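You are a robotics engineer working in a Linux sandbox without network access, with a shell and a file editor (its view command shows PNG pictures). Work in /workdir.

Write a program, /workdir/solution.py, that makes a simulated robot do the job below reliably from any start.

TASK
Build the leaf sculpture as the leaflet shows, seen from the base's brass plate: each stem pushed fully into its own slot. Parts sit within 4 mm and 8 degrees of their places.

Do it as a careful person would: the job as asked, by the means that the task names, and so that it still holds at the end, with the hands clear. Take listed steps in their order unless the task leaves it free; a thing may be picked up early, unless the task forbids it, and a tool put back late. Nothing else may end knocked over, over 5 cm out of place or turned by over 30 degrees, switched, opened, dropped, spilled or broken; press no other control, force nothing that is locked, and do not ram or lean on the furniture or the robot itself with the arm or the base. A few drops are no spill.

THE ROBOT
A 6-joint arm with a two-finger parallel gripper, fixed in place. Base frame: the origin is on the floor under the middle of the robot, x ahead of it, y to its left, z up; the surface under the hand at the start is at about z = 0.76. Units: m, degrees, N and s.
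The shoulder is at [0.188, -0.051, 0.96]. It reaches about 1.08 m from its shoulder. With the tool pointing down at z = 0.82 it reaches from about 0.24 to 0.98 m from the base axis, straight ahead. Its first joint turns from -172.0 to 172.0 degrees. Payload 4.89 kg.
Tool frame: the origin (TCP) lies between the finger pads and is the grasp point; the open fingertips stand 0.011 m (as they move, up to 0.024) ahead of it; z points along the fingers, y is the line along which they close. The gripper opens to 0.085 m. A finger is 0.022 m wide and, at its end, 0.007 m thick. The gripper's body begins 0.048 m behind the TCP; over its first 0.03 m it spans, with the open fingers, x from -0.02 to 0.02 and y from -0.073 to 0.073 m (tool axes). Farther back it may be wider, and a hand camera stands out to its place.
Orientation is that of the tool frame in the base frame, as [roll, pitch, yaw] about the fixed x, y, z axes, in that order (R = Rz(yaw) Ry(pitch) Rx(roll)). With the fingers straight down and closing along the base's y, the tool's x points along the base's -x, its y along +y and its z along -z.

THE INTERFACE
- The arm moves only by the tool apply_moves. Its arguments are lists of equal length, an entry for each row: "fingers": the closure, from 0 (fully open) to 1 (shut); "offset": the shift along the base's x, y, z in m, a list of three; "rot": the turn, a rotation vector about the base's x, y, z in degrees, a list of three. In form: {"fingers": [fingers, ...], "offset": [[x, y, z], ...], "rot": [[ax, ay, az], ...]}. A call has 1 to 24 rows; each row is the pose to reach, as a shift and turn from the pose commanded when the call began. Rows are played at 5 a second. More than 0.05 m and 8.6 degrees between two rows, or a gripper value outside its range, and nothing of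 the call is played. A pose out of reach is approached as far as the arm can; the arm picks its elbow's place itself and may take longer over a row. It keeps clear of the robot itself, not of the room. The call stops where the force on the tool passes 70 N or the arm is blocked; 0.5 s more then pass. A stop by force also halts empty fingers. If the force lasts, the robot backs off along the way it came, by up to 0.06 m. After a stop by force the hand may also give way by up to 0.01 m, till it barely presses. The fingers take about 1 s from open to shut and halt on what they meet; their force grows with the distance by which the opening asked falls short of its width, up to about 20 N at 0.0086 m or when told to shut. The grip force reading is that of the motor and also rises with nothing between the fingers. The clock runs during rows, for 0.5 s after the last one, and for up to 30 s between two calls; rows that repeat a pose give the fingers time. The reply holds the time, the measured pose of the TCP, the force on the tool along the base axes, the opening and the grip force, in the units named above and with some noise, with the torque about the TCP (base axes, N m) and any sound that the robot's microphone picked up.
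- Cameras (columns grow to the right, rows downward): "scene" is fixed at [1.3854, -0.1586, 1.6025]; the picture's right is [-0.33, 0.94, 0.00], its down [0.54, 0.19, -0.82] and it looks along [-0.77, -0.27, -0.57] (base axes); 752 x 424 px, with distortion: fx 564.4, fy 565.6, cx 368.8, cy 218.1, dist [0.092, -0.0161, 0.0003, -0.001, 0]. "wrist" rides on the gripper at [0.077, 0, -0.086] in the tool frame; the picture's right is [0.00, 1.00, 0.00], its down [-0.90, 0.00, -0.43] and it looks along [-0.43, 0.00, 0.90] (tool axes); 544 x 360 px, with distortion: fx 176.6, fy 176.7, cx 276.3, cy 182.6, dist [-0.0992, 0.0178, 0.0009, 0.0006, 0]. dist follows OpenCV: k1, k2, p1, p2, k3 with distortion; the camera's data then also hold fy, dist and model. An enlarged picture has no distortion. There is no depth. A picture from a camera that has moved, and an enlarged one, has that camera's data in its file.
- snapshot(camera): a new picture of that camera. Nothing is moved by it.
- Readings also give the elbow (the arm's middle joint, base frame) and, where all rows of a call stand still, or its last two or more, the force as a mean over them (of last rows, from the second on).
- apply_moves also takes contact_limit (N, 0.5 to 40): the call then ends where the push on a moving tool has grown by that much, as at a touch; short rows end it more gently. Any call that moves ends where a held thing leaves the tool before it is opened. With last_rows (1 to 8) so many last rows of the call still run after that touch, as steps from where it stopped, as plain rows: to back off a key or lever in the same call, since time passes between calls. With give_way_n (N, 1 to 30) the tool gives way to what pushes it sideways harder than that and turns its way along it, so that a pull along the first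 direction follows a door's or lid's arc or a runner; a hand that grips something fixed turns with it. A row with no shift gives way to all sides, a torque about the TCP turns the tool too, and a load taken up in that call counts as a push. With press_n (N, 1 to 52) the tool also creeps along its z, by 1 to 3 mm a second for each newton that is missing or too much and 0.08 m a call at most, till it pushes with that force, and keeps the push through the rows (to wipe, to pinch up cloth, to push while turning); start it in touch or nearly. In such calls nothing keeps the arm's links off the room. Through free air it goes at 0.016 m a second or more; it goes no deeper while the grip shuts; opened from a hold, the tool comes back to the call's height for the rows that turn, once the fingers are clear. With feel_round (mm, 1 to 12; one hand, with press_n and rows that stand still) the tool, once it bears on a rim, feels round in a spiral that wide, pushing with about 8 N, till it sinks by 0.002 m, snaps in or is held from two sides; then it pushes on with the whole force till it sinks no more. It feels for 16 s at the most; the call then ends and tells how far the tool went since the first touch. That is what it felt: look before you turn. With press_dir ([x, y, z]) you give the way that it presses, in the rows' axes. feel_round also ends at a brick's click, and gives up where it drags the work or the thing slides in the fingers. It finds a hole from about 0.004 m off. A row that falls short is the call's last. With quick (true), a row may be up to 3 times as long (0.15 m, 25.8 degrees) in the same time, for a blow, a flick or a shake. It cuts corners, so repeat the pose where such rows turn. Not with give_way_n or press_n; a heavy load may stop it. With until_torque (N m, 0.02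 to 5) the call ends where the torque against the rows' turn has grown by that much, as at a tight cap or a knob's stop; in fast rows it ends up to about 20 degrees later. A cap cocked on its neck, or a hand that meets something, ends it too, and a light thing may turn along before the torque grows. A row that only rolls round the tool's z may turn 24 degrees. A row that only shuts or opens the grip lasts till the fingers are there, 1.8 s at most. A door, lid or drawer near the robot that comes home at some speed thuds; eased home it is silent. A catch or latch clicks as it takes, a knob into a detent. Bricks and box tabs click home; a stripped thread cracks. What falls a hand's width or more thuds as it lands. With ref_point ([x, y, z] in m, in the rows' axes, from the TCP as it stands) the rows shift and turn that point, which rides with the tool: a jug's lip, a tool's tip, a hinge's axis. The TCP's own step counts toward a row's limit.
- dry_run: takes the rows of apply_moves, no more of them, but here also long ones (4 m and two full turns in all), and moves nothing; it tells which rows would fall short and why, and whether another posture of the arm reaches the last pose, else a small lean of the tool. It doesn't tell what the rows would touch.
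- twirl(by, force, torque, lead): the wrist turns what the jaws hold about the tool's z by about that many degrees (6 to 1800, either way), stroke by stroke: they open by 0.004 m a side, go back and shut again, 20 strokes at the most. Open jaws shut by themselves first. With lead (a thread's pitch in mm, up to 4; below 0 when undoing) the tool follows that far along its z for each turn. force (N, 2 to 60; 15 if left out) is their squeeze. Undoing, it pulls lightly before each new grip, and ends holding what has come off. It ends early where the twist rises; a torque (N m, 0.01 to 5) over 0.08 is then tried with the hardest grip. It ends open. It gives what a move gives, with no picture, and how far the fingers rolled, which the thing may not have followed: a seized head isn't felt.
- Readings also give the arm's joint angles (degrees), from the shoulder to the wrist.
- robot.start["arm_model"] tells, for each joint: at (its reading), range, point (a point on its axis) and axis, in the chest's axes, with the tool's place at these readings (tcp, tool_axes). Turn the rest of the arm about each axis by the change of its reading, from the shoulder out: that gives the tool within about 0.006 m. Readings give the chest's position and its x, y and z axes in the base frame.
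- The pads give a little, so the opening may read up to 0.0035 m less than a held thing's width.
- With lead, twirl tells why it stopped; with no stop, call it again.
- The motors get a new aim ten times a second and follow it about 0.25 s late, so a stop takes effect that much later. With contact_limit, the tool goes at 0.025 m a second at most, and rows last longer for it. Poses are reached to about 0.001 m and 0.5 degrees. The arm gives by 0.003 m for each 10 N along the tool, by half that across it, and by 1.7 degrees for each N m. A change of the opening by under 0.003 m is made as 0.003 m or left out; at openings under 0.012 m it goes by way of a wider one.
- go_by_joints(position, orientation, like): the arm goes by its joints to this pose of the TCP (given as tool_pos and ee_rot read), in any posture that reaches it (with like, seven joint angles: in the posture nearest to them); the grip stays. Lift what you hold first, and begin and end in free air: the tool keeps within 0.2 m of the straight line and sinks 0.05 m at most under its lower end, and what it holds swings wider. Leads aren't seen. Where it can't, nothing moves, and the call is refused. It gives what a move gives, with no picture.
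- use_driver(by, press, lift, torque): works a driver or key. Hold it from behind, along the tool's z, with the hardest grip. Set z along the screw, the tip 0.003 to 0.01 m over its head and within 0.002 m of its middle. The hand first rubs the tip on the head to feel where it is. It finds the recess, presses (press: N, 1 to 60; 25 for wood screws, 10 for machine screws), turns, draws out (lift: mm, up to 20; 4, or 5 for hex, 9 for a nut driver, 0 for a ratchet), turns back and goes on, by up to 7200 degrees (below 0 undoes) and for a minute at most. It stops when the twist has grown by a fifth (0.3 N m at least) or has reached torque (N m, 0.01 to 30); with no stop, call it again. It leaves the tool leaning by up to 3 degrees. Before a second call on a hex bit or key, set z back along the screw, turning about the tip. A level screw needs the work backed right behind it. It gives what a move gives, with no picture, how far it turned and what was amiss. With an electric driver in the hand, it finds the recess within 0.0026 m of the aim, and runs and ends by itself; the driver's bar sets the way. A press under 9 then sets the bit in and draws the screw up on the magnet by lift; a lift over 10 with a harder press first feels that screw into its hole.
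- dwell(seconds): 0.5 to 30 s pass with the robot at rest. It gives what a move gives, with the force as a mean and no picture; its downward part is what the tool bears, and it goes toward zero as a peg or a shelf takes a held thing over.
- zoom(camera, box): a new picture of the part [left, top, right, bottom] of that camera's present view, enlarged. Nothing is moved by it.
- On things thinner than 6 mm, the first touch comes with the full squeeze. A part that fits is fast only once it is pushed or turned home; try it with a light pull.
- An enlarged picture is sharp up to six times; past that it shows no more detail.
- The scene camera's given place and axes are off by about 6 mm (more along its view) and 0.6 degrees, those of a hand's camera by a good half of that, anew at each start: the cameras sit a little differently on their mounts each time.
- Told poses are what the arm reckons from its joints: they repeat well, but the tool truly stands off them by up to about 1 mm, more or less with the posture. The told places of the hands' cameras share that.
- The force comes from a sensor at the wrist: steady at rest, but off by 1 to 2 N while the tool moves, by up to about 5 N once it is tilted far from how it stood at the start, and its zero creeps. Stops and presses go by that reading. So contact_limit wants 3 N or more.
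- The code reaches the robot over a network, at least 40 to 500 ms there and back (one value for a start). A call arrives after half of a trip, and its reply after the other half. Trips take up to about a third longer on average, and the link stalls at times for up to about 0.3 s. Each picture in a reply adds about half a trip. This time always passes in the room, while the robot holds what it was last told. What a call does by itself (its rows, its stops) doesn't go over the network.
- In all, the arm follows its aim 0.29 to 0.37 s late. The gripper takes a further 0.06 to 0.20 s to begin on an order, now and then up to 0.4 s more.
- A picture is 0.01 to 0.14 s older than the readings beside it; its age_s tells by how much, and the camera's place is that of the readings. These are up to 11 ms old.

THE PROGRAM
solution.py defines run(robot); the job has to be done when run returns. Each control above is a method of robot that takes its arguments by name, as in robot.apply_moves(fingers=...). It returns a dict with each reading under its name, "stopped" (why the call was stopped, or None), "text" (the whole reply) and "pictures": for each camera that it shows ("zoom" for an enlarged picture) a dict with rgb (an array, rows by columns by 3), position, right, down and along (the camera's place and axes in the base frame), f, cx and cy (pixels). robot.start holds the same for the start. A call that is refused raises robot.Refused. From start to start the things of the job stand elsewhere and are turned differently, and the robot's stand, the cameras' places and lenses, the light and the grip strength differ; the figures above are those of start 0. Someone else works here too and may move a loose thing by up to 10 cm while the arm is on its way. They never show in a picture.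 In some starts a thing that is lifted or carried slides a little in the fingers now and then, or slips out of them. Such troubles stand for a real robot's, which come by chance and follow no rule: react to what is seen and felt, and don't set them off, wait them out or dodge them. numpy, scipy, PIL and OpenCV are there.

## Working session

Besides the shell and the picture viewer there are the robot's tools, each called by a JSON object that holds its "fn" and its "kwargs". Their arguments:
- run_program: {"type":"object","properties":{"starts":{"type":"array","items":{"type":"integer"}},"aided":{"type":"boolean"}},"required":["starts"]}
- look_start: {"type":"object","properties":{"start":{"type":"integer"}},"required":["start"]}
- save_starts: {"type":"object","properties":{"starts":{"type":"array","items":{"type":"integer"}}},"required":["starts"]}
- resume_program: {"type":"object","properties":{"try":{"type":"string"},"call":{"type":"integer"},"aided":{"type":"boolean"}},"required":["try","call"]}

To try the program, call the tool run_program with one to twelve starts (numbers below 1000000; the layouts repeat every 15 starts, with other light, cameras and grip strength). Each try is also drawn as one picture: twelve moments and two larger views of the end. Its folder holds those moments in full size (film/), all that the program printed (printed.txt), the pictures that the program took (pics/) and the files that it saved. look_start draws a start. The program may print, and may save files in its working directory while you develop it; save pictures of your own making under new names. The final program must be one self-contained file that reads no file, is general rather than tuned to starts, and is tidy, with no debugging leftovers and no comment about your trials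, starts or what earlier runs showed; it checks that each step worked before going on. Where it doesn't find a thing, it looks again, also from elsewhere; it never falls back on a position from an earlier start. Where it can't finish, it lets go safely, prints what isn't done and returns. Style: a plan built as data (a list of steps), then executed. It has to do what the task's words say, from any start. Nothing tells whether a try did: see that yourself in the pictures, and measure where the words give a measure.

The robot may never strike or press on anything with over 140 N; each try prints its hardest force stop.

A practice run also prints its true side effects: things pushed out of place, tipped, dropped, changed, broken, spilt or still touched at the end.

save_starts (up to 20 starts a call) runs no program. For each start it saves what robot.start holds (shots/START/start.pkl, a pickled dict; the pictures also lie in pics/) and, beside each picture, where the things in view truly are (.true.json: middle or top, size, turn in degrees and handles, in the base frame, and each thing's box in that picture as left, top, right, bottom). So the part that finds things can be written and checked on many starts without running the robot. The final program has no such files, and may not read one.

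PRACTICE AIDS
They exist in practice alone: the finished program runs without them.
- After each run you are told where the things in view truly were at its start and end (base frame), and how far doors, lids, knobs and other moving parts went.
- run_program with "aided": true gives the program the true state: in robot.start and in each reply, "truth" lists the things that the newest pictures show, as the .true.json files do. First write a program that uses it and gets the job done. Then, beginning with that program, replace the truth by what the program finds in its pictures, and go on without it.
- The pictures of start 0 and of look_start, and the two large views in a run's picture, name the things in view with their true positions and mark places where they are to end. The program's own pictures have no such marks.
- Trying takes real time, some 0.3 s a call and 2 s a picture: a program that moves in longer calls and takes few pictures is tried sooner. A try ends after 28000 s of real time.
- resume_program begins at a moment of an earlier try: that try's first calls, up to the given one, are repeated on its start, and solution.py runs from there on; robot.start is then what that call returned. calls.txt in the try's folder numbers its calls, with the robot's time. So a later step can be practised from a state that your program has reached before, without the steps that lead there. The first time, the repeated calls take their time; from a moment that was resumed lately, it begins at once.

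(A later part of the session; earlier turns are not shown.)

```bash
cd /workdir; cat hooks.py ev3.sh ev2.sh lg.sh dev2.py mk.sh; ./ev3.sh 027_start79 0 70 170
```

```text
# ---- dev hooks ----
import time as _time, pickle as _pickle, resource as _res, traceback as _tb
_T={}; _R={}; _log=open('log.txt','w',buffering=1); _n=[0]
def L(*a): print('%4d %6.1f'%(_R.get('calls',0),_R.get('clock',0)),*a,file=_log)
def _r(v,k=1e3,d=1): return np.round(np.asarray(v,float)*k,d).tolist()
class _Robot:
    def __init__(s,r):
        s.r=r; s.start=r.start; s.Refused=r.Refused; s.keep(r.start); _R['calls']=0
    def keep(s,x):
        _R['calls']=_R.get('calls',0)+1
        if 'clock' in x: _R['clock']=x['clock']
        for t in x.get('truth') or []:
            o=_T.get(t['name']); h=_R.get('table') and _R['table'].in_hand; h=h and h.name+' leaf stem'
            if o and 'centre' in t and t['name']!='mug' and not (h==t['name'] or o.get('held')) and (np.linalg.norm(np.subtract(o['centre'],t['centre']))>.003 or abs((o.get('yaw',0)-t.get('yaw',0)+180)%360-180)>6): L('   SHIFTED',t['name'],_r(np.subtract(t['centre'],o['centre']),1e3,0),'yaw',o.get('yaw'),t.get('yaw'),'since',o['call'])
            _T[t['name']]=dict(t,call=_R['calls'],held=h==t['name'])
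        return x
    def zoom(s,**k): return s.keep(s.r.zoom(**k))
    def apply_moves(s,**k):
        x=s.keep(s.r.apply_moves(**k))
        if x['stopped']: L('   stop',x['stopped'][:75],'F',x['ft_force'],'w',x['grip_width'])
        for l in x['text'].split('\n'):
            if 'reach' in l or 'sound' in l or 'thud' in l or 'click' in l: L('   ',l[:150])
        return x
def _err(s):
    t=_T.get(s.name+' leaf stem')
    if s.pose is None: return 'NONE'
    if not t: return ''
    return 'err%s tilt %.0f/%s%s'%(_r(apply(s.pose,UP*s.length/2)-t['centre']),np.degrees(np.arccos(s.pose[2,2])),t['tilt'],' OLD' if t['call']<_R['calls']-6 else '')
def _berr(b):
    t=next((t for n,t in _T.items() if abs(t['size'][0]-b.size[0])<.002 and abs(t['size'][1]-b.size[1])<.002),None)
    return '' if not t else 'err%s yaw %.1f/%s'%(_r(b.pose[:2,3]-t['centre'][:2]),bearing(b.pose[:3,0]),t['yaw'])
def _pic(tag,views,things):
    ims=[]
    for v in views:
        im=v.rgb.copy(); im[v.clear==0]//=2
        for th in things:
            for p in v.project(apply(th.pose,th.outline(v)[0]))[0]: cv2.circle(im,tuple(np.round(np.clip(p,-1e4,1e4)*16).astype(int).tolist()),14,(255,0,255),-1,cv2.LINE_AA,4)
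        ims.append(im)
    H=max(i.shape[0] for i in ims)
    cv2.imwrite('d%04d_%s.jpg'%(_R['calls'],tag),np.hstack([np.pad(i,((0,H-i.shape[0]),(0,4),(0,0))) for i in ims])[:,:,::-1])
def _wrap(owner,name,after=None,before=None):
    f=owner[name] if isinstance(owner,dict) else getattr(owner,name)
    def g(*a,**k):
        c=before(*a,**k) if before else None; t=_time.process_time(); x=f(*a,**k); _R['dt']=_time.process_time()-t
        if after: after(x,c,*a,**k)
        return x
    if isinstance(owner,dict): owner[name]=g
    else: setattr(owner,name,g)
def _all(t):
    L('base',_berr(t.base),'block',_berr(t.block),'cpu %.0f'%_R['dt'],'rss',_res.getrusage(0).ru_maxrss//1024)
    for s in t.stems: L('     ',s.name,_err(s),'HOME'*int(s.is_home()))
def _state(t,tag):
    d=dict(K=t.arm.kinematics,clutter=t.clutter,boards=t.boards,stems=t.stems,reading={k:v for k,v in t.arm.reading.items() if k!='pictures'},cams=[(c.error,c.table_colour) for c in (t.eyes.wrist,t.eyes.scene)])
    d['clutter']=dict(t.clutter.__dict__,chart=t.clutter.chart.__dict__); d['K']=d['K'].__dict__; d['boards']=[b.pose for b in t.boards]; d['stems']=[(s.name,s.pose,s.failed) for s in t.stems]
    _pickle.dump(d,open('s%04d_%s.pkl'%(_R['calls'],tag),'wb'))
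_wrap(Table,'survey',lambda x,c,t:(_all(t),_state(t,'survey')),lambda t:L('SURVEY'))
_wrap(Table,'search',lambda x,c,t,*a:_all(t),lambda t,m,*a:L('SEARCH',_r(m,1,3)))
def _dv(v): return dict(v.__dict__,shades=None,screens=None,rgb=cv2.imencode('.jpg',v.rgb,[1,98])[1],clear=cv2.imencode('.png',v.clear)[1],framed=cv2.imencode('.png',v.framed)[1],camera=(v.camera.name,v.camera.error,v.camera.table_colour))
def _fs(x,c,stems,views,area,known=()):
    if any(s.pose is None for s in stems): _pickle.dump(dict(views=[_dv(v) for v in views],area=area,stems=[(s.name,p,s.pose) for s,p in zip(stems,c)],known=[(s.name,s.pose) for s in known],boards=[b.pose for b in stems[0].boards],truth=_T),open('m%04d.pkl'%_R['calls'],'wb'))
_wrap(globals(),'find_stems',_fs,lambda stems,*a:[s.pose for s in stems])
_wrap(Builder,'lower',None,lambda b,t:L('   lower',_r(t[:3,3],1,3)))
_wrap(Table,'show',None,lambda t:L('SHOW'))
_wrap(Board,'match',lambda x,c,b,*a:L('   match %.1f'%x[0]))
def _mv(m,c,t,w):
    if not m: L('NO MOVE',[s.name for s in w]); _state(t,'nomove'); return
    L('MOVE',m.stem.name,m.grasp.key,'G'*int(m.grasp.grounded),'m',m.margin,'->','lay' if not m.place.board else 'SLOT' if m.place.board is t.base else 'hole',_r(m.place.pose[:3,3],1,3),'cpu %.1f'%_R['dt'])
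_wrap(globals(),'choose_move',_mv)
def _fq(x,c,s,views,*a,**k): _R.setdefault('q',[]).append(x); _R['views']=views
_wrap(Stem,'fit',_fq)
def _ff(tag,x,s,before):
    d=inverse(before)@s.pose; q=_R['q']; views=_R['views']
    L('   fit',s.name,tag,x,'q%.2f/%.2f n%d'%(q[0],max(q),len(q)),'views',_r([s.support([v]) for v in views],1,2),'foot',_r(d[:3,3]),'rot',_r(Rotation.from_matrix(d[:3,:3]).as_rotvec(degrees=True),1),_err(s))
    _pic(tag,views,[s]+[b for b in s.boards if tag=='held'])
    if KEEP: _pickle.dump(dict(views=[dict(v.__dict__,shades=None,rgb=cv2.imencode('.jpg',v.rgb,[1,97])[1],clear=cv2.imencode('.png',v.clear)[1],framed=cv2.imencode('.png',v.framed)[1],camera=(v.camera.name,v.camera.error,v.camera.table_colour)) for v in views],before=before,after=s.pose,name=s.name,boards=[b.pose for b in s.boards],truth=_T.get(s.name+' leaf stem')),open('f%04d_%s.pkl'%(_R['calls'],tag),'wb'))
KEEP=True
_wrap(Builder,'see_held',lambda x,c,b,v:_ff('held',x,b.table.in_hand,c),lambda b,v:(_R.update(q=[]),b.arm.pose@inverse(b.gripped))[1])
_wrap(Table,'confirm',lambda x,c,t,s:_ff('rest',x,s,c),lambda t,s:(_R.update(q=[],table=t),s.pose)[1])
_wrap(globals(),'register',lambda x,c,b,views,*a:L('   reg %.2f'%x,'moved',_r((b.pose-c[0])[:2,3]),'views',[_r((v.told-t)[:3,3]) for v,t in zip(views[:2],c[1])],_berr(b)),lambda b,views,*a:(b.pose,[v.told for v in views]))
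_wrap(Arm,'feel',lambda x,c,a,near,far,lim:L('   feel',x,'short of far',_r((a.pose-far)[:3,3]),'low z',_r(apply(a.pose,hand_points(round(max(a.opening,0),3))[0])[:,2].min()-TABLE),'F',a.reading['ft_force']))
_wrap(Arm,'grip',lambda x,c,a,o:L('   grip',o,'->',a.opening,a.reading['grip_force']))
_print=print
def print(*a,**k):
    if 'file' in k: return _print(*a,**k)
    L('PRINT',*a)
    if a[0].startswith(('Stopped','Not in','The sc')): _print(*a,**k)
PLAN[:]=[(getattr(Builder,p[0].__name__),*p[1:]) for p in PLAN]
_run=run
def run(robot):
    try: _run(_Robot(robot))
    except BaseException:
        L(_tb.format_exc()); raise
    finally: L('END cpu %.0f'%_time.process_time(),'rss',_res.getrusage(0).ru_maxrss//1024)
#!/bin/bash
# moves and troubles: ev3.sh RUN [from] [lines] [width]
awk -v a=${2:-0} '$1>=a' runs/$1/log.txt | grep -v "SHIFTED mug" | grep -E "MOVE|PRINT|SURVEY|SHOW|SHIFTED|NONE|False q|passed its limit|blocked|reach|sound|thud|END|Trace|Error" | sed -E "s/ +/ /g; s/, /,/g; s/'//g; s/ foot.*err/ err/; s/ cpu.*//; s/; the comm.*//; s/stopped in row [0-9]*: //" | cut -c1-${4:-120} | head -${3:-60}
#!/bin/bash
# troubles only
for r in "$@"; do echo "== $r moves $(grep -c MOVE runs/$r/log.txt) rim $(grep -E 'feel True' runs/$r/log.txt | awk '{gsub(/[][,]/,""); if ($10>1.5 && $10<4.5 && $13>20) n++} END{print n+0}')"
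grep -v "SHIFTED mug" runs/$r/log.txt | grep -E "NO MOVE|PRINT|SEARCH|SURVEY|SHOW|SHIFTED|NONE|False q|reach|sound|thud|END|Trace|Error" | sed -E "s/ +/ /g; s/, /,/g; s/'//g; s/ foot.*err/ err/" | grep -v "^ *[0-9] .*SURVEY" | cut -c1-${W:-130} | head -${N:-25}; done
#!/bin/bash
# log lines between two calls
awk -v a=$2 -v b=$3 '$1>=a && $1<=b' runs/$1/log.txt | grep -v "SHIFTED mug" | sed -E "s/ +/ /g; s/, /,/g; s/'//g; s/stopped in row.*F /F/" | cut -c1-${4:-170} | head -${5:-60}
exec(open('dev.py').read())
def state(f):
    s=pickle.load(open(f,'rb')); t=Table.__new__(Table); t.arm=Arm.__new__(Arm); K=t.arm.kinematics=Kinematics.__new__(Kinematics); K.__dict__.update(s['K']); t.arm.reading=s['reading']
    c=t.clutter=Clutter.__new__(Clutter); c.__dict__.update(s['clutter']); c.chart=Chart.__new__(Chart); c.chart.__dict__.update(s['clutter']['chart'])
    t.boards=t.base,t.block=sculpture_base(),packing_block(); t.base.pose,t.block.pose=s['boards']; t.in_hand=None; t.stems=[]
    for n,p,fl in s['stems']:
        st=Stem(*n.split(),t.boards,p); st.slot=SLOTS.index(n); st.failed=fl; t.stems.append(st)
    return t
def mapof(t,sc=2):
    c=t.clutter; im=hcol(c.heights); im[(c.heights<.004)&c.table]=(70,70,70); im=cv2.resize(im,None,fx=sc,fy=sc,interpolation=cv2.INTER_NEAREST)
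    P=lambda p:((c.chart.cells(p)+.5)*sc).astype(np.int32)
    for b in t.boards: cv2.polylines(im,[cv2.convexHull(P(b.corners()))],True,(255,255,255))
    for s in t.known():
        for p in s.parts: cv2.fillConvexPoly(im,cv2.convexHull(P(p)),dict(gold=(255,220,0),green=(0,255,60),black=(255,0,255))[s.colour])
    return np.ascontiguousarray(im[::-1])
def local(t,s,half=0.14,step=0.0006):
    c=t.clutter
    mid=apply(s.pose,UP*s.length/2); ch=Chart(mid,half,step)
    P=ch.places(np.indices(ch.size[::-1]).transpose(1,2,0)[...,::-1]); ix=np.clip(c.chart.cells(P)+.5,0,np.array(c.chart.size)-1).astype(int)
    im=np.full((*ch.size[::-1],3),235,np.uint8); im[~c.table[ix[...,1],ix[...,0]]]=190; h=c.heights[ix[...,1],ix[...,0]]; im[h>0]=hcol(h)[h>0]
    for b in t.boards: cv2.fillConvexPoly(im,cv2.convexHull(ch.cells(b.corners()).astype(np.int32)),(200,170,130))
    for o in sorted(t.known(),key=lambda o:apply(o.pose,UP*o.length/2)[2]):
        for p in stem_parts(o.length):
            hull=cv2.convexHull((ch.cells(apply(o.pose,p))*16).astype(np.int32))
            cv2.fillConvexPoly(im,hull,dict(gold=(200,160,0),green=(0,130,60),black=(30,30,30))[o.colour],cv2.LINE_AA,4)
            if o is s: cv2.polylines(im,[hull],True,(255,0,0),1,cv2.LINE_AA,4)
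    im=np.ascontiguousarray(im[::-1])
    cv2.putText(im,f'{s.name} z %.0f %.0f roll %.0f'%(1e3*(s.pose[2,3]-TABLE),1e3*(apply(s.pose,UP*s.length)[2]-TABLE),bearing(s.pose[2,:2])),(2,14),0,.45,(0,0,255),1,cv2.LINE_AA)
    im[-1]=0; im[:,-1]=0
    return im
from collections import Counter
def why(sp,tool,opening,upwards=0):
    fingers, body = (apply(tool, points) for points in hand_points(opening))
    if sp.above(sp.fine,fingers)<0: return 'fingers'
    if sp.above(sp.rough,body)<0.003+sp.margin: return 'body'
    rises = np.arange(0, upwards + 0.001, 0.012)
    points = (sp.points - rises[:, None, None] * UP).reshape(-1, 3)
    near = np.linalg.norm(points - apply(tool, -0.07 * UP), axis=1) < 0.14
    if near.any():
        f,b = hand_gaps(tool, opening, points[near], np.tile(sp.radii, len(rises))[near])
        if f.min() < sp.margin or b.min() < sp.margin + 0.001: return 'standing'
    if sp.kinematics.joints(tool,sp.spare) is None: return 'reach'
    if not sp.arm_clear(tool): return 'armclutter'
def whyg(sp,at,g):
    tool=at@g.tool; o=g.opening(sp.margin)
    rise = max(0.0005 - sp.above(sp.fine, apply(tool, hand_points(o)[0])), 0)
    if rise>g.spare: return 'rise'
    tool=shifted(tool,rise*UP)
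    for k in (0,.0225,.045):
        w=why(sp,tool@pose(-k*UP),o)
        if w: return w+str(k)
    if not sp.arm_clear(shifted(tool,LIFT*UP)): return 'lift'
    w=why(sp,tool,g.width,.16)
    if w: return 'up'+w
    w=why(sp,tool@pose(-.045*UP),o,.16)
    if w: return 'upo'+w
    return 'OK'
#!/bin/bash
cd /workdir
if [ "$1" = final ]; then cat src/[a-y]*.py > solution.py
else (echo "WATCH=${1:-3000}"; echo 'import os; os.environ.update(OMP_NUM_THREADS="1",OPENBLAS_NUM_THREADS="1")'; cat watchdog.py src/[a-y]*.py; echo 'cv2.setNumThreads(1)'; cat hooks.py $2) > solution.py; fi
python3 -m py_compile solution.py && python3 -m pyflakes solution.py 2>/dev/null | head
 0 0.0 SURVEY
 97 65.0 MOVE short black (collar,1,4,0,1) m 0.004 -> lay [0.486,-0.505,0.768]
 116 137.9 MOVE short black (shank,1,4,55,1) G m 0.004 -> SLOT [0.271,-0.395,0.776]
 144 173.1 MOVE short green (collar,1,2,0,1) G m 0.004 -> lay [0.281,-0.522,0.768]
 162 219.6 MOVE short green (shank,1,2,45,-1) m 0.004 -> SLOT [0.149,-0.407,0.776]
 176 244.5 PRINT short green stem: held so,it leaves no room for the hand
 187 264.7 MOVE short green (shank,1,2,45,1) m 0.004 -> hole [0.62,-0.367,0.768]
 217 311.3 MOVE short green (leaf,3,1,90,1) m 0.004 -> SLOT [0.149,-0.407,0.776]
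 242 345.4 MOVE short gold (flange,-0.009,2,0,1) G m 0.004 -> lay [0.486,-0.505,0.768]
 261 384.9 MOVE short gold (shank,1,2,45,1) m 0.004 -> SLOT [0.429,-0.41,0.776]
 289 422.0 MOVE medium green (shank,1,2,-20,1) G m 0.004 -> lay [0.239,-0.522,0.767]
 307 461.1 MOVE medium green (shank,2,2,45,1) G m 0.004 -> SLOT [0.351,-0.403,0.776]
 337 499.3 MOVE medium gold (leaf,5,1,90,1) m 0.004 -> SLOT [0.192,-0.387,0.776]
 364 542.3 NO MOVE [medium black]
 364 542.3 SURVEY
 455 606.1 MOVE medium black (flange,-0.009,2,0,1) G m 0.0008 -> lay [0.219,-0.522,0.767]
 475 684.7 MOVE medium black (shank,2,2,45,1) G m 0.004 -> hole [0.62,-0.367,0.768]
 487 713.4 heard: thud
 487 713.4 PRINT medium black stem: the stem slipped out of the fingers
 503 732.8 MOVE medium black (shank,3,2,45,1) G m 0.004 -> hole [0.62,-0.367,0.768]
 514 771.0 heard: thud
 514 771.0 PRINT medium black stem: the stem slipped out of the fingers
 530 791.8 MOVE medium black (shank,2,2,0,-1) G m 0.0008 -> SLOT [0.111,-0.379,0.776]
 564 870.7 MOVE tall black (shank,2,3,0,1) m 0.004 -> lay [0.356,-0.502,0.768]
 586 926.9 MOVE tall black (shank,4,3,45,1) m 0.004 -> SLOT [0.388,-0.43,0.776]
 594 943.6 SHIFTED tall black leaf stem [0.0,1.0,0.0] yaw -180.0 156.0 since 593
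 635 985.6 MOVE tall gold (shank,4,2,0,1) G m 0.004 -> lay [0.316,-0.522,0.767]
 648 1013.7 PRINT tall gold stem: held so,it leaves no room for the hand
 653 1020.8 PRINT tall gold stem: the stem slipped out of the fingers
 669 1040.5 MOVE tall gold (shank,3,0,45,1) G m 0.004 -> lay [0.316,-0.522,0.767]
 693 1099.4 MOVE tall gold (shank,3,0,55,1) G m 0.004 -> SLOT [0.308,-0.423,0.776]
 729 1143.8 MOVE tall green (shank,2,2,45,1) G m 0.004 -> lay [0.178,-0.5,0.767]
 752 1204.7 MOVE tall green (shank,3,2,45,1) G m 0.004 -> lay [0.233,-0.515,0.767]
 764 1227.6 PRINT tall green stem: the stem slipped out of the fingers
 782 1257.5 MOVE tall green (shank,2,2,55,1) G m 0.0022 -> SLOT [0.228,-0.415,0.776]
 794 1295.0 PRINT tall green stem: held so,it leaves no room for the hand
 806 1314.4 MOVE tall green (shank,3,2,45,1) G m 0.004 -> lay [0.233,-0.515,0.767]
 827 1347.1 MOVE tall green (shank,3,2,45,1) G m 0.004 -> lay [0.178,-0.5,0.767]
 848 1378.6 MOVE tall green (shank,3,2,45,1) G m 0.004 -> lay [0.233,-0.515,0.767]
 869 1411.5 MOVE tall green (shank,3,2,45,1) G m 0.004 -> lay [0.178,-0.5,0.767]
 890 1444.3 MOVE tall green (shank,3,2,45,1) G m 0.004 -> lay [0.233,-0.515,0.767]
 911 1480.4 MOVE tall green (shank,3,2,45,1) G m 0.004 -> lay [0.178,-0.5,0.767]
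 931 1511.8 MOVE tall green (shank,3,2,45,1) G m 0.004 -> lay [0.233,-0.515,0.767]
 952 1544.6 MOVE tall green (shank,3,2,45,1) G m 0.004 -> lay [0.178,-0.5,0.767]
 973 1575.4 MOVE tall green (shank,3,2,45,1) G m 0.004 -> lay [0.233,-0.515,0.767]
 993 1605.6 MOVE tall green (shank,3,2,45,1) G m 0.004 -> lay [0.178,-0.5,0.767]
1014 1638.1 MOVE tall green (shank,3,2,45,1) G m 0.004 -> lay [0.233,-0.515,0.767]
1035 1669.1 MOVE tall green (shank,3,2,45,1) G m 0.004 -> lay [0.178,-0.5,0.767]
1048 1690.4 PRINT tall green stem: the stem slipped out of the fingers
1062 1718.5 SHIFTED lid [-260.0,0.0,-103.0] yaw -180.0 -180.0 since 1062
1063 1719.5 SHIFTED lid [260.0,0.0,103.0] yaw -180.0 -180.0 since 1062
1063 1719.5 SHIFTED lid [-260.0,0.0,-103.0] yaw -180.0 -180.0 since 1063
1064 1719.5 SHIFTED lid [260.0,0.0,103.0] yaw -180.0 -180.0 since 1063
1065 1719.5 SHIFTED lid [-260.0,0.0,-103.0] yaw -180.0 -180.0 since 1065
1066 1719.5 SHIFTED lid [260.0,0.0,103.0] yaw -180.0 -180.0 since 1065
1066 1719.5 SHIFTED lid [-260.0,0.0,-103.0] yaw -180.0 -180.0 since 1066
1066 1719.5 MOVE tall green (shank,3,2,45,1) G m 0.004 -> lay [0.233,-0.515,0.767]
1089 1770.8 MOVE tall green (shank,3,2,45,1) G m 0.004 -> lay [0.178,-0.5,0.767]
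1109 1799.9 MOVE tall green (shank,3,2,45,1) G m 0.004 -> lay [0.233,-0.515,0.767]
1118 1820.4 PRINT tall green stem: the held thing left the tool
1127 1836.4 SHIFTED lid [260.0,0.0,103.0] yaw -180.0 -180.0 since 1066
1132 1848.4 SHIFTED lid [-260.0,0.0,-103.0] yaw -180.0 -180.0 since 1132
1133 1849.4 SHIFTED lid [260.0,0.0,103.0] yaw -180.0 -180.0 since 1132
1136 1849.4 MOVE tall green (shank,3,2,45,1) G m 0.004 -> lay [0.233,-0.515,0.767]
1159 1899.2 MOVE tall green (shank,3,2,45,1) G m 0.004 -> lay [0.178,-0.5,0.767]
1180 1931.9 MOVE tall green (shank,3,2,45,1) G m 0.004 -> lay [0.233,-0.515,0.767]
1201 1963.3 MOVE tall green (shank,3,2,45,1) G m 0.004 -> lay [0.178,-0.5,0.767]
1222 1996.0 MOVE tall green (shank,3,2,45,1) G m 0.004 -> lay [0.233,-0.515,0.767]
1243 2026.3 MOVE tall green (shank,3,2,45,1) G m 0.004 -> lay [0.178,-0.5,0.767]
1258 2052.3 PRINT tall green stem: the stem slipped out of the fingers
```

```bash
cd /workdir; ./lg.sh 027_start79 782 850 200 70; ls runs/027_start79 | head -30; ls runs/027_start79/*.pkl | grep -v "/f"
```

```text
 782 1257.5 reg 0.88 moved [-0.3,-0.4] views [[-0.0,0.0,0.1],[0.1,0.1,0.2]] err[0.2,-0.8] yaw 174.3/174.0
 782 1257.5 reg 0.00 moved [0.0,0.0] views [[0.0,0.0,0.0],[0.0,0.0,0.0]] err[0.0,-0.2] yaw -179.9/180.0
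 782 1257.5 match 0.0
 782 1257.5 reg 0.00 moved [0.0,0.0] views [[0.0,0.0,0.0],[0.0,0.0,0.0]] err[0.0,-0.2] yaw -179.9/180.0
 782 1257.5 base err[0.2,-0.8] yaw 174.3/174.0 block err[0.0,-0.2] yaw -179.9/180.0 cpu 3 rss 574
 782 1257.5 short gold err[-0.4,-0.8,-0.2] tilt 0/0 HOME
 782 1257.5 short green err[-0.3,0.3,-0.3] tilt 1/0 HOME
 782 1257.5 short black err[-0.4,-0.3,-1.0] tilt 0/0 HOME
 782 1257.5 medium gold err[-0.1,-0.9,1.1] tilt 0/0 HOME
 782 1257.5 medium green err[0.0,-0.8,1.0] tilt 0/0 HOME
 782 1257.5 medium black err[0.3,0.2,-0.4] tilt 0/0 HOME
 782 1257.5 tall gold err[-0.2,-0.8,0.4] tilt 0/0 HOME
 782 1257.5 tall green err[0.2,-0.6,-0.3] tilt 91/92 
 782 1257.5 tall black err[-1.0,-0.6,-1.1] tilt 0/0 HOME
 782 1257.5 MOVE tall green (shank,2,2,55,1) G m 0.0022 -> SLOT [0.228,-0.415,0.776] cpu 5.2
 787 1284.2 fit tall green rest True q0.85/0.85 n1 views [0.79,0.82] foot [0.2,0.8,-0.5] rot [0.2,-0.1,-4.3] err[0.6,-0.3,-0.8] tilt 91/92
 789 1290.2 stop F[-0.3,1.1,1.8] w 0.0185
 789 1290.2 feel True short of far [0.5,0.1,3.0] low z -0.7 F [-0.3,1.1,1.8]
 791 1293.2 grip 0.0 -> 0.0059 37.5
 794 1295.0 fit tall green held True q0.72/0.83 n2 views [0.69,0.81] foot [0.2,-6.1,1.2] rot [-9.7,1.5,4.1] err[-1.0,0.9,-4.3] tilt 101/98
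 794 1295.0 PRINT tall green stem: held so,it leaves no room for the hand
 797 1297.1 fit tall green held True q0.84/0.84 n2 views [0.58,0.81] foot [0.1,-0.6,-0.2] rot [-0.5,0.3,0.1] err[-0.6,0.7,-4.8] tilt 101/98
 799 1306.7 lower [0.106,-0.609,0.79]
 800 1309.8 feel False short of far [-0.1,-0.6,0.3] low z 1.3 F [-0.2,1.2,0.6]
 802 1312.6 grip 0.018 -> 0.0178 0.0
 806 1314.4 fit tall green rest True q0.94/0.94 n1 views [0.84,0.94] foot [0.0,0.8,-0.3] rot [0.4,-0.6,-1.4] err[-0.5,-0.8,-0.6] tilt 91/92
 806 1314.4 MOVE tall green (shank,3,2,45,1) G m 0.004 -> lay [0.233,-0.515,0.767] cpu 6.9
 810 1324.1 fit tall green rest True q0.91/0.91 n1 views [0.88,0.9] foot [-0.1,-0.3,-0.2] rot [-0.1,0.1,1.6] err[-0.3,-0.8,-0.5] tilt 91/92
 812 1330.0 stop F[-0.2,0.9,1.9] w 0.0178
 812 1330.0 feel True short of far [0.0,0.3,1.3] low z -0.2 F [-0.2,0.9,1.9]
 814 1332.8 grip 0.0 -> 0.0059 37.5
 818 1334.7 fit tall green held True q0.87/0.87 n2 views [0.78,0.79] foot [0.8,-0.7,0.0] rot [-0.2,-0.1,-2.8] err[-0.4,-0.3,-0.1] tilt 91/92
 820 1339.5 lower [0.155,-0.559,0.786]
 821 1342.5 feel False short of far [-0.3,-0.5,0.9] low z -0.3 F [0.6,1.1,2.1]
 823 1345.3 grip 0.018 -> 0.0178 0.1
 827 1347.1 fit tall green rest True q0.93/0.93 n1 views [0.92,0.91] foot [-0.6,0.7,0.4] rot [0.4,0.2,-0.2] err[-0.5,-0.6,-0.6] tilt 91/92
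 827 1347.1 MOVE tall green (shank,3,2,45,1) G m 0.004 -> lay [0.178,-0.5,0.767] cpu 5.7
 831 1355.2 fit tall green rest True q0.92/0.92 n1 views [0.87,0.91] foot [0.0,-0.2,-0.1] rot [-0.1,-0.0,-1.0] err[-0.4,-0.5,-0.5] tilt 91/92
 833 1360.9 stop F[0.3,1.9,2.1] w 0.0178
 833 1360.9 feel True short of far [-0.5,0.3,1.7] low z -0.4 F [0.3,1.9,2.1]
 835 1363.9 grip 0.0 -> 0.0059 37.6
 839 1365.7 fit tall green held True q0.89/0.89 n2 views [0.78,0.81] foot [1.0,-0.2,0.3] rot [-0.2,-0.3,-1.5] err[0.4,-1.1,0.1] tilt 91/92
 841 1370.8 lower [0.133,-0.577,0.786]
 842 1373.8 stop F[-0.2,0.3,1.1] w 0.0059
 842 1373.8 feel True short of far [0.0,-0.4,1.1] low z -0.2 F [-0.2,0.3,1.1]
 844 1376.5 grip 0.018 -> 0.0178 0.1
 848 1378.6 fit tall green rest True q0.94/0.94 n1 views [0.87,0.94] foot [0.2,0.2,0.1] rot [0.4,-0.4,0.2] err[0.0,-0.4,-0.1] tilt 91/92
 848 1378.6 MOVE tall green (shank,3,2,45,1) G m 0.004 -> lay [0.233,-0.515,0.767] cpu 7.4
calls.txt
d0102_rest.jpg
d0108_held.jpg
d0116_rest.jpg
d0120_rest.jpg
d0127_held.jpg
d0131_held.jpg
d0135_held.jpg
d0140_held.jpg
d0144_rest.jpg
d0148_rest.jpg
d0154_held.jpg
d0162_rest.jpg
d0167_rest.jpg
d0173_held.jpg
d0176_held.jpg
d0179_held.jpg
d0187_rest.jpg
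d0192_rest.jpg
d0198_held.jpg
d0204_held.jpg
d0208_held.jpg
d0213_held.jpg
d0217_rest.jpg
d0221_rest.jpg
d0227_held.jpg
d0230_held.jpg
d0233_held.jpg
d0238_held.jpg
d0242_rest.jpg
runs/027_start79/s0097_survey.pkl
runs/027_start79/s0364_nomove.pkl
runs/027_start79/s0455_survey.pkl
```

```bash
cd /workdir; cat src/f_stems.py
```

```text
# ---------------------------------------------------------------------------
# Stems. A stem's frame is at the tip of its tenon: z runs up to the leaf, x across the leaf.
# ---------------------------------------------------------------------------

LENGTHS = {"short": 0.099, "medium": 0.144, "tall": 0.189}
COLOURS = ("gold", "green", "black")
TENON, COLLAR_TOP, SHANK_RADIUS, LEAF = 0.016, 0.020, 0.003, 0.056
SEEN, LIKELY, WELL_SEEN = 0.33, 0.42, 0.55
LEAF_PROFILE = np.array([(0, 5), (5, 10.5), (10, 14.3), (16, 17), (23, 18), (30, 17), (38, 14), (46, 9.3),
                         (52, 5), (56, 2)]) / 1000


@lru_cache(maxsize=None)
def stem_parts(length):
    """Tenon, collar, shank and leaf, each as the corners of a convex solid."""
    ring = [SHANK_RADIUS * heading(a)[:2] for a in np.arange(0, 360, 22.5)]
    return (np.vstack([box((-0.005, 0.005), (-0.0025, 0.0025), (0,)),
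                       box((-0.006, 0.006), (-0.0035, 0.0035), (0.001, TENON))]),
            box((-0.009, 0.009), (-0.0065, 0.0065), (TENON, COLLAR_TOP)),
            np.array([(x, y, z) for x, y in ring for z in (COLLAR_TOP, length - LEAF + 0.002)]),
            np.vstack([box((-half, half), (-0.002, 0.002), (length - LEAF + z,)) for z, half in LEAF_PROFILE]))


@lru_cache(maxsize=None)
def stem_beads(length):
    """Points within a stem, how thick it is round each, and which of them lie in the shank."""
    base = length - LEAF
    blade = [(x, 0, base + z, 0.002) for z in np.linspace(0.002, LEAF - 0.002, 13)
             for half in [np.interp(z, *LEAF_PROFILE.T) - 0.002] for x in np.linspace(-half, half, 5)]
    tenon = [(*p, 0.0035) for p in box((-0.003, 0.003), (0,), (0.0035, 0.008, 0.013))]
    collar = [(*p, 0.002) for p in box((-0.0075, 0, 0.0075), (-0.005, 0, 0.005), (0.018,))]
    shank = [(0, 0, z, SHANK_RADIUS) for z in np.arange(COLLAR_TOP + 0.003, base, 0.003)]
    beads = np.array(tenon + collar + blade + shank)
    return beads[:, :3], beads[:, 3], np.arange(len(beads)) >= len(beads) - len(shank)


def shades(view, boards):
    """How much each pixel looks like each colour, like gold that may be glaring, and like bare wood (0 to 255)."""
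    if view.shades is None:
        r, g, b = np.moveaxis(np.log((view.rgb + np.float32(8)) / (view.camera.table_colour + 8)), -1, 0)
        base, block = (view.cover([board.corners()], 0.001) for board in boards)
        green = ramp(g - r, 0.3, 0.55)
        warm = ramp(g, -1.5, -1.0) * (1 - ramp(g - r, 0.22, 0.35))
        gold = ramp(g - b + 0.15 * np.minimum(g, 0.4), 0.27, 0.42) * warm
        black = ramp(2.5 * (b - g) - g, 0.55, 0.9) * (1 - green)
        bright = ramp(view.rgb[..., 1] + np.float32(0), 200, 235) * ramp(g, 0.15, 0.3)
        yellow = ramp(g - b + 0.3 * np.minimum(g, 0), 0.08, 0.2) * warm
        glare = np.where(block, bright * ramp(b - g, 0.1, 0.2), np.maximum(yellow, bright * (1 - base)))
        shiny = np.maximum(gold, 0.7 * glare)
        wood = (1 - ramp(b - g, 0.08, 0.15)) * (1 - ramp(g - r, 0.2, 0.3)) * ramp(g, -1.6, -1.2) * (1 - gold)
        bare = np.where(base | block, 1 - np.max([gold, green, black], 0), wood)
        view.shades = {name: (255 * share).astype(np.uint8) for name, share in
                       dict(gold=gold, green=green, black=black, shiny=shiny, bare=bare).items()}
    return view.shades


class Stem:
    def __init__(self, size, colour, boards, at=None):
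        self.size, self.colour, self.boards, self.pose = size, colour, boards, at
        self.length, self.name = LENGTHS[size], f"{size} {colour}"
        self.shows_against_hand, self.heavy = colour != "black", colour == "gold"
        self.slot, self.failed, self.unsuited = None, set(), set()

    @property
    def beads(self):
        return apply(self.pose, stem_beads(self.length)[0])

    @property
    def parts(self):
        return [apply(self.pose, part) for part in stem_parts(self.length)]

    def shift_from(self, other):
        """How far its ends lie from where they would be at another pose."""
        ends = [0 * UP, self.length * UP]
        return np.linalg.norm(apply(self.pose, ends) - apply(other, ends), axis=1).max()

    def hole_in(self, board):
        """The number of the hole that it stands in, or None."""
        if self.pose is None or not is_upright(self.pose):
            return None
        misses = apply(inverse(board.pose), self.pose[:3, 3]) + TENON * UP - board.holes
        return next(iter(np.flatnonzero(np.all(abs(misses) < [0.005, 0.005, 0.012], axis=1))), None)

    def is_sunk(self):
        """Whether its pose is one that can't be, with more than the tenon in a board."""
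        above_tenon = self.beads[stem_beads(self.length)[0][:, 2] > TENON]
        return any(board.holds(above_tenon, 0.004).any() for board in self.boards)

    def is_home(self):
        """Whether it stands upright and fully down in its slot."""
        if self.slot is None or self.hole_in(self.boards[0]) != self.slot:
            return False
        off = inverse(seat(self.boards[0], self.slot)) @ self.pose
        return bool(off[2, 3] < 0.0025 and off[2, 2] > 0.997 and abs(off[0, 0]) > 0.9)

    def outline(self, view):
        """Points of its silhouette, the pictured way outward at each, and the parts' numbers."""
        hulls = []
        for part in stem_parts(self.length):
            pixels, depth = view.project(apply(self.pose, part))
            order = cv2.convexHull(pixels.astype(np.float32), returnPoints=False)[:, 0]
            order = np.append(order, order[0])
            sides = np.diff(pixels[order], axis=0)
            hulls.append((part[order], pixels[order], unit(sides[:, ::-1] * [1, -1] + 1e-9)))
        pixels_per_mm = 0.001 * view.f / depth.mean()
        found = []
        for k, (corners, pixels, normals) in enumerate(hulls):
            walked = np.append(0, np.linalg.norm(np.diff(pixels, axis=0), axis=1).cumsum())
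            count = int(np.clip(walked[-1] / pixels_per_mm / (1.5, 1.5, 3.5, 3.0)[k], 4, 80))
            at = np.interp((np.arange(count) + 0.5) / count * walked[-1], walked, np.arange(len(walked)))
            side, share = at.astype(int), (at % 1)[:, None]
            spots = pixels[side] * (1 - share) + pixels[side + 1] * share + 1.2 * pixels_per_mm * normals[side]
            bare = np.all([(spots @ n.T - (p[:-1] * n).sum(1)).max(1) > 0.3 * pixels_per_mm for _, p, n in hulls], 0)
            points = corners[side] * (1 - share) + corners[side + 1] * share
            found.append((points[bare], normals[side][bare], np.full(bare.sum(), k)))
        points, normals, parts = (np.concatenate(column) for column in zip(*found))
        seen = ~np.any([board.hides(view.pose[:3, 3], apply(self.pose, points)) for board in self.boards], axis=0)
        return points[seen], normals[seen], parts[seen]

    def contrast(self, view, lines, parts):
        """How sharply the colour changes along lines that lead out of it, and where that is its edge."""
        looks = shades(view, self.boards)
        own = sample(looks[self.colour], lines) / np.float32(255)
        lit = sample(looks["shiny"], lines) / np.float32(255) if self.colour == "gold" else own
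        within = ndimage.uniform_filter1d(lit, 5, axis=1, origin=2)[:, :-1]
        beyond = ndimage.uniform_filter1d(0.7 * own + 0.3 * lit, 5, axis=1, origin=-2)[:, 1:]
        colours = sample(view.rgb, lines) + np.float32(8)
        change = np.diff(np.sqrt(colours + 22), axis=1)
        step = np.linalg.norm(ndimage.uniform_filter1d(change, 7, axis=1), axis=2) * 7
        trust = ramp(within - beyond, 0.15, 0.55) * ramp(step, 0.5, 1.5)
        if self.colour == "black":  # in deep shade the wood is black too, but warmer and still lighter
            red, _, blue = np.moveaxis(ndimage.uniform_filter1d(np.diff(np.log(colours), axis=1), 9, axis=1) * 9, 2, 0)
            trust = np.maximum(trust, ramp(within, 0.4, 0.8) * ramp(2 * red - blue, 0.2, 0.5))
        return np.linalg.norm(ndimage.gaussian_filter1d(change, 0.7, axis=1), axis=2), trust

    def support(self, views, trust=0.0):
        """How well these views bear out its foot, shank and leaf, from 0 to 1; trust where they show none of it."""
        hits, counts = np.zeros(3), np.zeros(3)
        for view in views:
            edges = Edges(self, view, 0.002)
            part = np.maximum(edges.marks - 1, 0)
            hits += np.bincount(part, edges.hits(0.0006), 3)
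            counts += np.bincount(part, minlength=3)
        shares = (hits + 6 * (hits.sum() + 15 * trust) / (counts.sum() + 15)) / (counts + 6)
        return 0.7 * shares.mean() + 0.3 * shares.min()

    def fit(self, views, spread=(0.01, 0.01, 0.01, 0.2, 0.2, 0.5), pivot=None, trust=0.0):
        """Bring its pose into line with these views and tell how well they bear it out.

        spread is how far it may be off, along and about the axes of the pivot, a pose in its own frame.
        """
        pivot = pose(UP * self.length / 2) if pivot is None else pivot
        first = self.pose @ pivot

        def place(x):
            self.pose = first @ nudge(x) @ inverse(pivot)

        settle([(self, view) for view in views], place, spread, (0.004, 0.003, 0.002, 0.0015, 0.001))
        return self.support(views, trust)


def is_upright(at):
    return at[2, 2] > 0.9


def seat(board, hole):
    """The pose of a stem that is pushed home in this hole."""
    return board.pose @ pose(board.holes[hole] - TENON * UP)


def layers(views, images, boards, chart, heights):
    """For each height, the sum of the views' images there, leaving out what the boards hide."""
    for z in heights:
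        total = np.zeros((*chart.size[::-1], images[0].shape[2]), np.uint16)
        for view, image in zip(views, images):
            plane, eye = view.on_plane(image, chart, z), view.pose[:3, 3]
            for board in (b for b in boards if b.top > z):
                top = board.corners()[1::2]
                shadow = chart.cells(np.vstack([top, eye + (top - eye) * (eye[2] - z) / (eye[2] - board.top)]))
                cv2.fillConvexPoly(plane, cv2.convexHull(shadow.round().astype(np.int32)), (0, 0, 0, 0))
            total += plane
        yield total


@lru_cache(maxsize=None)
def probes(length):
    """Points in and just outside a stem, and weights that add up to 1 inside and -1 outside."""
    base, around = length - LEAF, [heading(a) for a in range(0, 360, 90)]
    blade = [(side * half, 0, base + z) for z, half in LEAF_PROFILE[[2, 4, 6]] for side in (-1, 1)]
    groups = [
        (0.3, [(x, 0, z) for x in (-0.003, 0.003) for z in (0.003, 0.011)] + [(-0.007, 0, 0.018), (0.007, 0, 0.018)]),
        (0.3, [UP * z for z in np.linspace(0.024, base, 7)]),
        (0.4, [p - np.sign(p[0]) * 0.004 * EX for p in np.array(blade)] + [UP * (length - z) for z in (0.005, 0.03)]),
        (-0.15, [UP * -0.005, UP * -0.009]),
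        (-0.15, [0.011 * way + 0.007 * UP for way in around]),
        (-0.35, [0.009 * way + UP * z for way in around for z in np.linspace(0.027, base - 0.004, 3)]),
        (-0.35, [p + np.sign(p[0]) * 0.005 * EX for p in np.array(blade)] + [UP * (length + 0.006)])]
    return (np.vstack([points for _, points in groups]).astype(np.float32),
            np.concatenate([[weight / len(points)] * len(points) for weight, points in groups]).astype(np.float32))


class ColourVolume:
    """For each small cube over the table, how well the views agree that it has a stem's colour."""

    STEP, HEIGHT = 0.002, 0.22

    def __init__(self, views, boards, area):
        self.chart = Chart(area, 0.0, self.STEP)
        self.origin = np.float32([*self.chart.corner, TABLE - self.STEP / 2])
        images = []
        for view in views:
            looks = shades(view, boards)
            against = 90 + 0.65 * np.minimum(looks["bare"], 255 - looks["shiny"])
            images.append(np.dstack([looks["shiny"], looks["green"], looks["black"], against.astype(np.uint8)])
                          * view.clear[..., None])
        heights = self.origin[2] + np.arange(1, self.HEIGHT / self.STEP) * self.STEP
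        self.cubes = np.zeros((3, len(heights) + 2, *self.chart.size[::-1]), np.uint8)
        for k, total in enumerate(layers(views, images, boards, self.chart, heights), 1):
            total = total[1:-1, 1:-1].astype(np.float32)
            share = total[..., :3] / (0.65 * total[..., :3] + total[..., 3:] + 200)
            self.cubes[:, k, 1:-1, 1:-1] = np.moveaxis(255 * ramp(share, 0.25, 0.8), 2, 0)
        self.random = np.random.default_rng(0)

    def values(self, colour, points):
        cubes = self.cubes[COLOURS.index(colour)]
        x, y, z = np.moveaxis(((points - self.origin) / self.STEP + 0.5).astype(np.int32), -1, 0)
        return cubes.ravel()[np.ravel_multi_index((z, y, x), cubes.shape, mode="clip")] / np.float32(255)

    def seeds(self, colour):
        """Points of this colour, chiefly on thin things."""
        cubes = np.argwhere(self.cubes[COLOURS.index(colour)] > 110)
        cubes = cubes[self.random.permutation(len(cubes))[:150000]]
        points = self.origin + cubes[:, ::-1].astype(np.float32) * self.STEP
        ring = np.float32([0.01 * heading(a) for a in range(0, 360, 45)])
        thin = self.values(colour, points) - self.values(colour, points[:, None] + ring).mean(1)
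        return points[self.random.random(len(points)) < ramp(thin, 0.1, 0.7) ** 2][:3000]

    def scores(self, stem, guesses):
        """A guess holds the places of the tenon's tip and the leaf's tip and the way across the leaf."""
        points, weights = probes(stem.length)
        z = unit(guesses[:, 1] - guesses[:, 0])
        y = unit(np.cross(z, guesses[:, 2]))
        frames = np.stack([np.cross(y, z), y, z], 1)
        feet = guesses[:, :2].mean(1) - z * stem.length / 2
        return self.values(stem.colour, feet[:, None] + points @ frames) @ weights, feet, frames

    def candidates(self, stem, seeds, count):
        """The likeliest poses of a stem."""
        random = self.random
        pairs = cKDTree(seeds).query_pairs(stem.length, output_type="ndarray")
        pairs = pairs[np.linalg.norm(seeds[pairs[:, 0]] - seeds[pairs[:, 1]], axis=1) > 0.3 * stem.length]
        if not len(pairs):
            return []
        a, b = seeds[random.permuted(pairs[random.integers(len(pairs), size=60000)], axis=1).T]
        way = unit(b - a)
        foot = a - way * (random.random((len(a), 1)) ** 2 * (stem.length - np.linalg.norm(b - a, axis=1)[:, None]))
        across = np.cross(way, UP) + random.normal(size=way.shape) * random.choice([0.05, 1], (len(a), 1))
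        guesses = np.stack([foot, foot + way * stem.length, unit(across)], 1).astype(np.float32)
        scores = self.scores(stem, guesses)[0]
        for keep, apart, reaches in ((150, 0.008, (4, 4, 3, 3, 2)), (25, 0.012, (4, 3, 2, 2, 1, 1)), (count, 0.02, ())):
            order, kept = np.argsort(-scores)[:3000], []
            while len(order) and len(kept) < keep:
                kept.append(order[0])
                order = order[abs(guesses[order, :2] - guesses[order[0], :2]).max((1, 2)) > apart]
            guesses, scores = guesses[kept], scores[kept]
            for reach in reaches:
                noise = random.normal(size=(len(kept), 40, 3, 3)) * random.random((len(kept), 40, 3, 1))
                tries = (guesses[:, None] + noise * [[0.001], [0.001], [0.2]] * reach).astype(np.float32)
                tries[:, 0] = guesses
                tries[:, :, 2] = unit(tries[:, :, 2])
                trial = self.scores(stem, tries.reshape(-1, 3, 3))[0].reshape(len(kept), -1)
                guesses, scores = tries[np.arange(len(kept)), trial.argmax(1)], trial.max(1)
        return self.likely(stem, guesses, 0.15)

    def standing(self, stem):
        """The poses in the boards' holes that it may have."""
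        seats = [seat(board, k) for board in stem.boards for k in range(len(board.holes))]
        guesses = [(at[:3, 3], at[:3, 3] + stem.length * UP + sway, at[:3, 0]) for at in seats
                   for sway in 0.06 * stem.length * box((-1, 0, 1), (-1, 0, 1), (0,))]
        guesses = np.array(guesses).reshape(len(seats), 9, 3, 3)
        best = self.scores(stem, guesses.reshape(-1, 3, 3))[0].reshape(-1, 9).argmax(1)
        return self.likely(stem, guesses[np.arange(len(seats)), best], 0.25)

    def likely(self, stem, guesses, least):
        scores, feet, frames = self.scores(stem, guesses)
        return [pose(foot, frame.T) for score, foot, frame in zip(scores, feet, frames) if score > least]


def find_stems(stems, views, area, known=()):
    """Give each of these stems its pose within the area, or None; the known stems are elsewhere."""
    volume = ColourVolume(views, stems[0].boards, area)
    for colour in COLOURS:
        group, choices = [stem for stem in stems if stem.colour == colour], []
        others = [(stem, stem.pose) for stem in known if stem.colour == colour]
        seeds = volume.seeds(colour)
        for stem in group:
            choices.append([(SEEN, None)])
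            last = [] if stem.pose is None else [stem.pose]
            for stem.pose in last + volume.standing(stem) + volume.candidates(stem, seeds, 5):
                near = [view for view in views if view.shows(view.project(stem.beads)[0]).any()]
                score = stem.fit(near) if near else 0
                if score > SEEN and not stem.is_sunk():
                    choices[-1].append((score, stem.pose))

        def distinct(choice):
            placed = others + [(stem, at) for stem, (_, at) in zip(group, choice) if at is not None]
            ends = [apply(at, [UP * 0.01, UP * (stem.length - 0.03)]) for stem, at in placed]
            return all(np.linalg.norm(a - b, axis=1).min() > 0.008 for a, b in itertools.combinations(ends, 2))

        best = max(filter(distinct, itertools.product(*choices)), key=lambda choice: sum(c[0] for c in choice),
                   default=[(SEEN, None)] * len(group))
        for stem, (_, at) in zip(group, best):
            stem.pose = at
```

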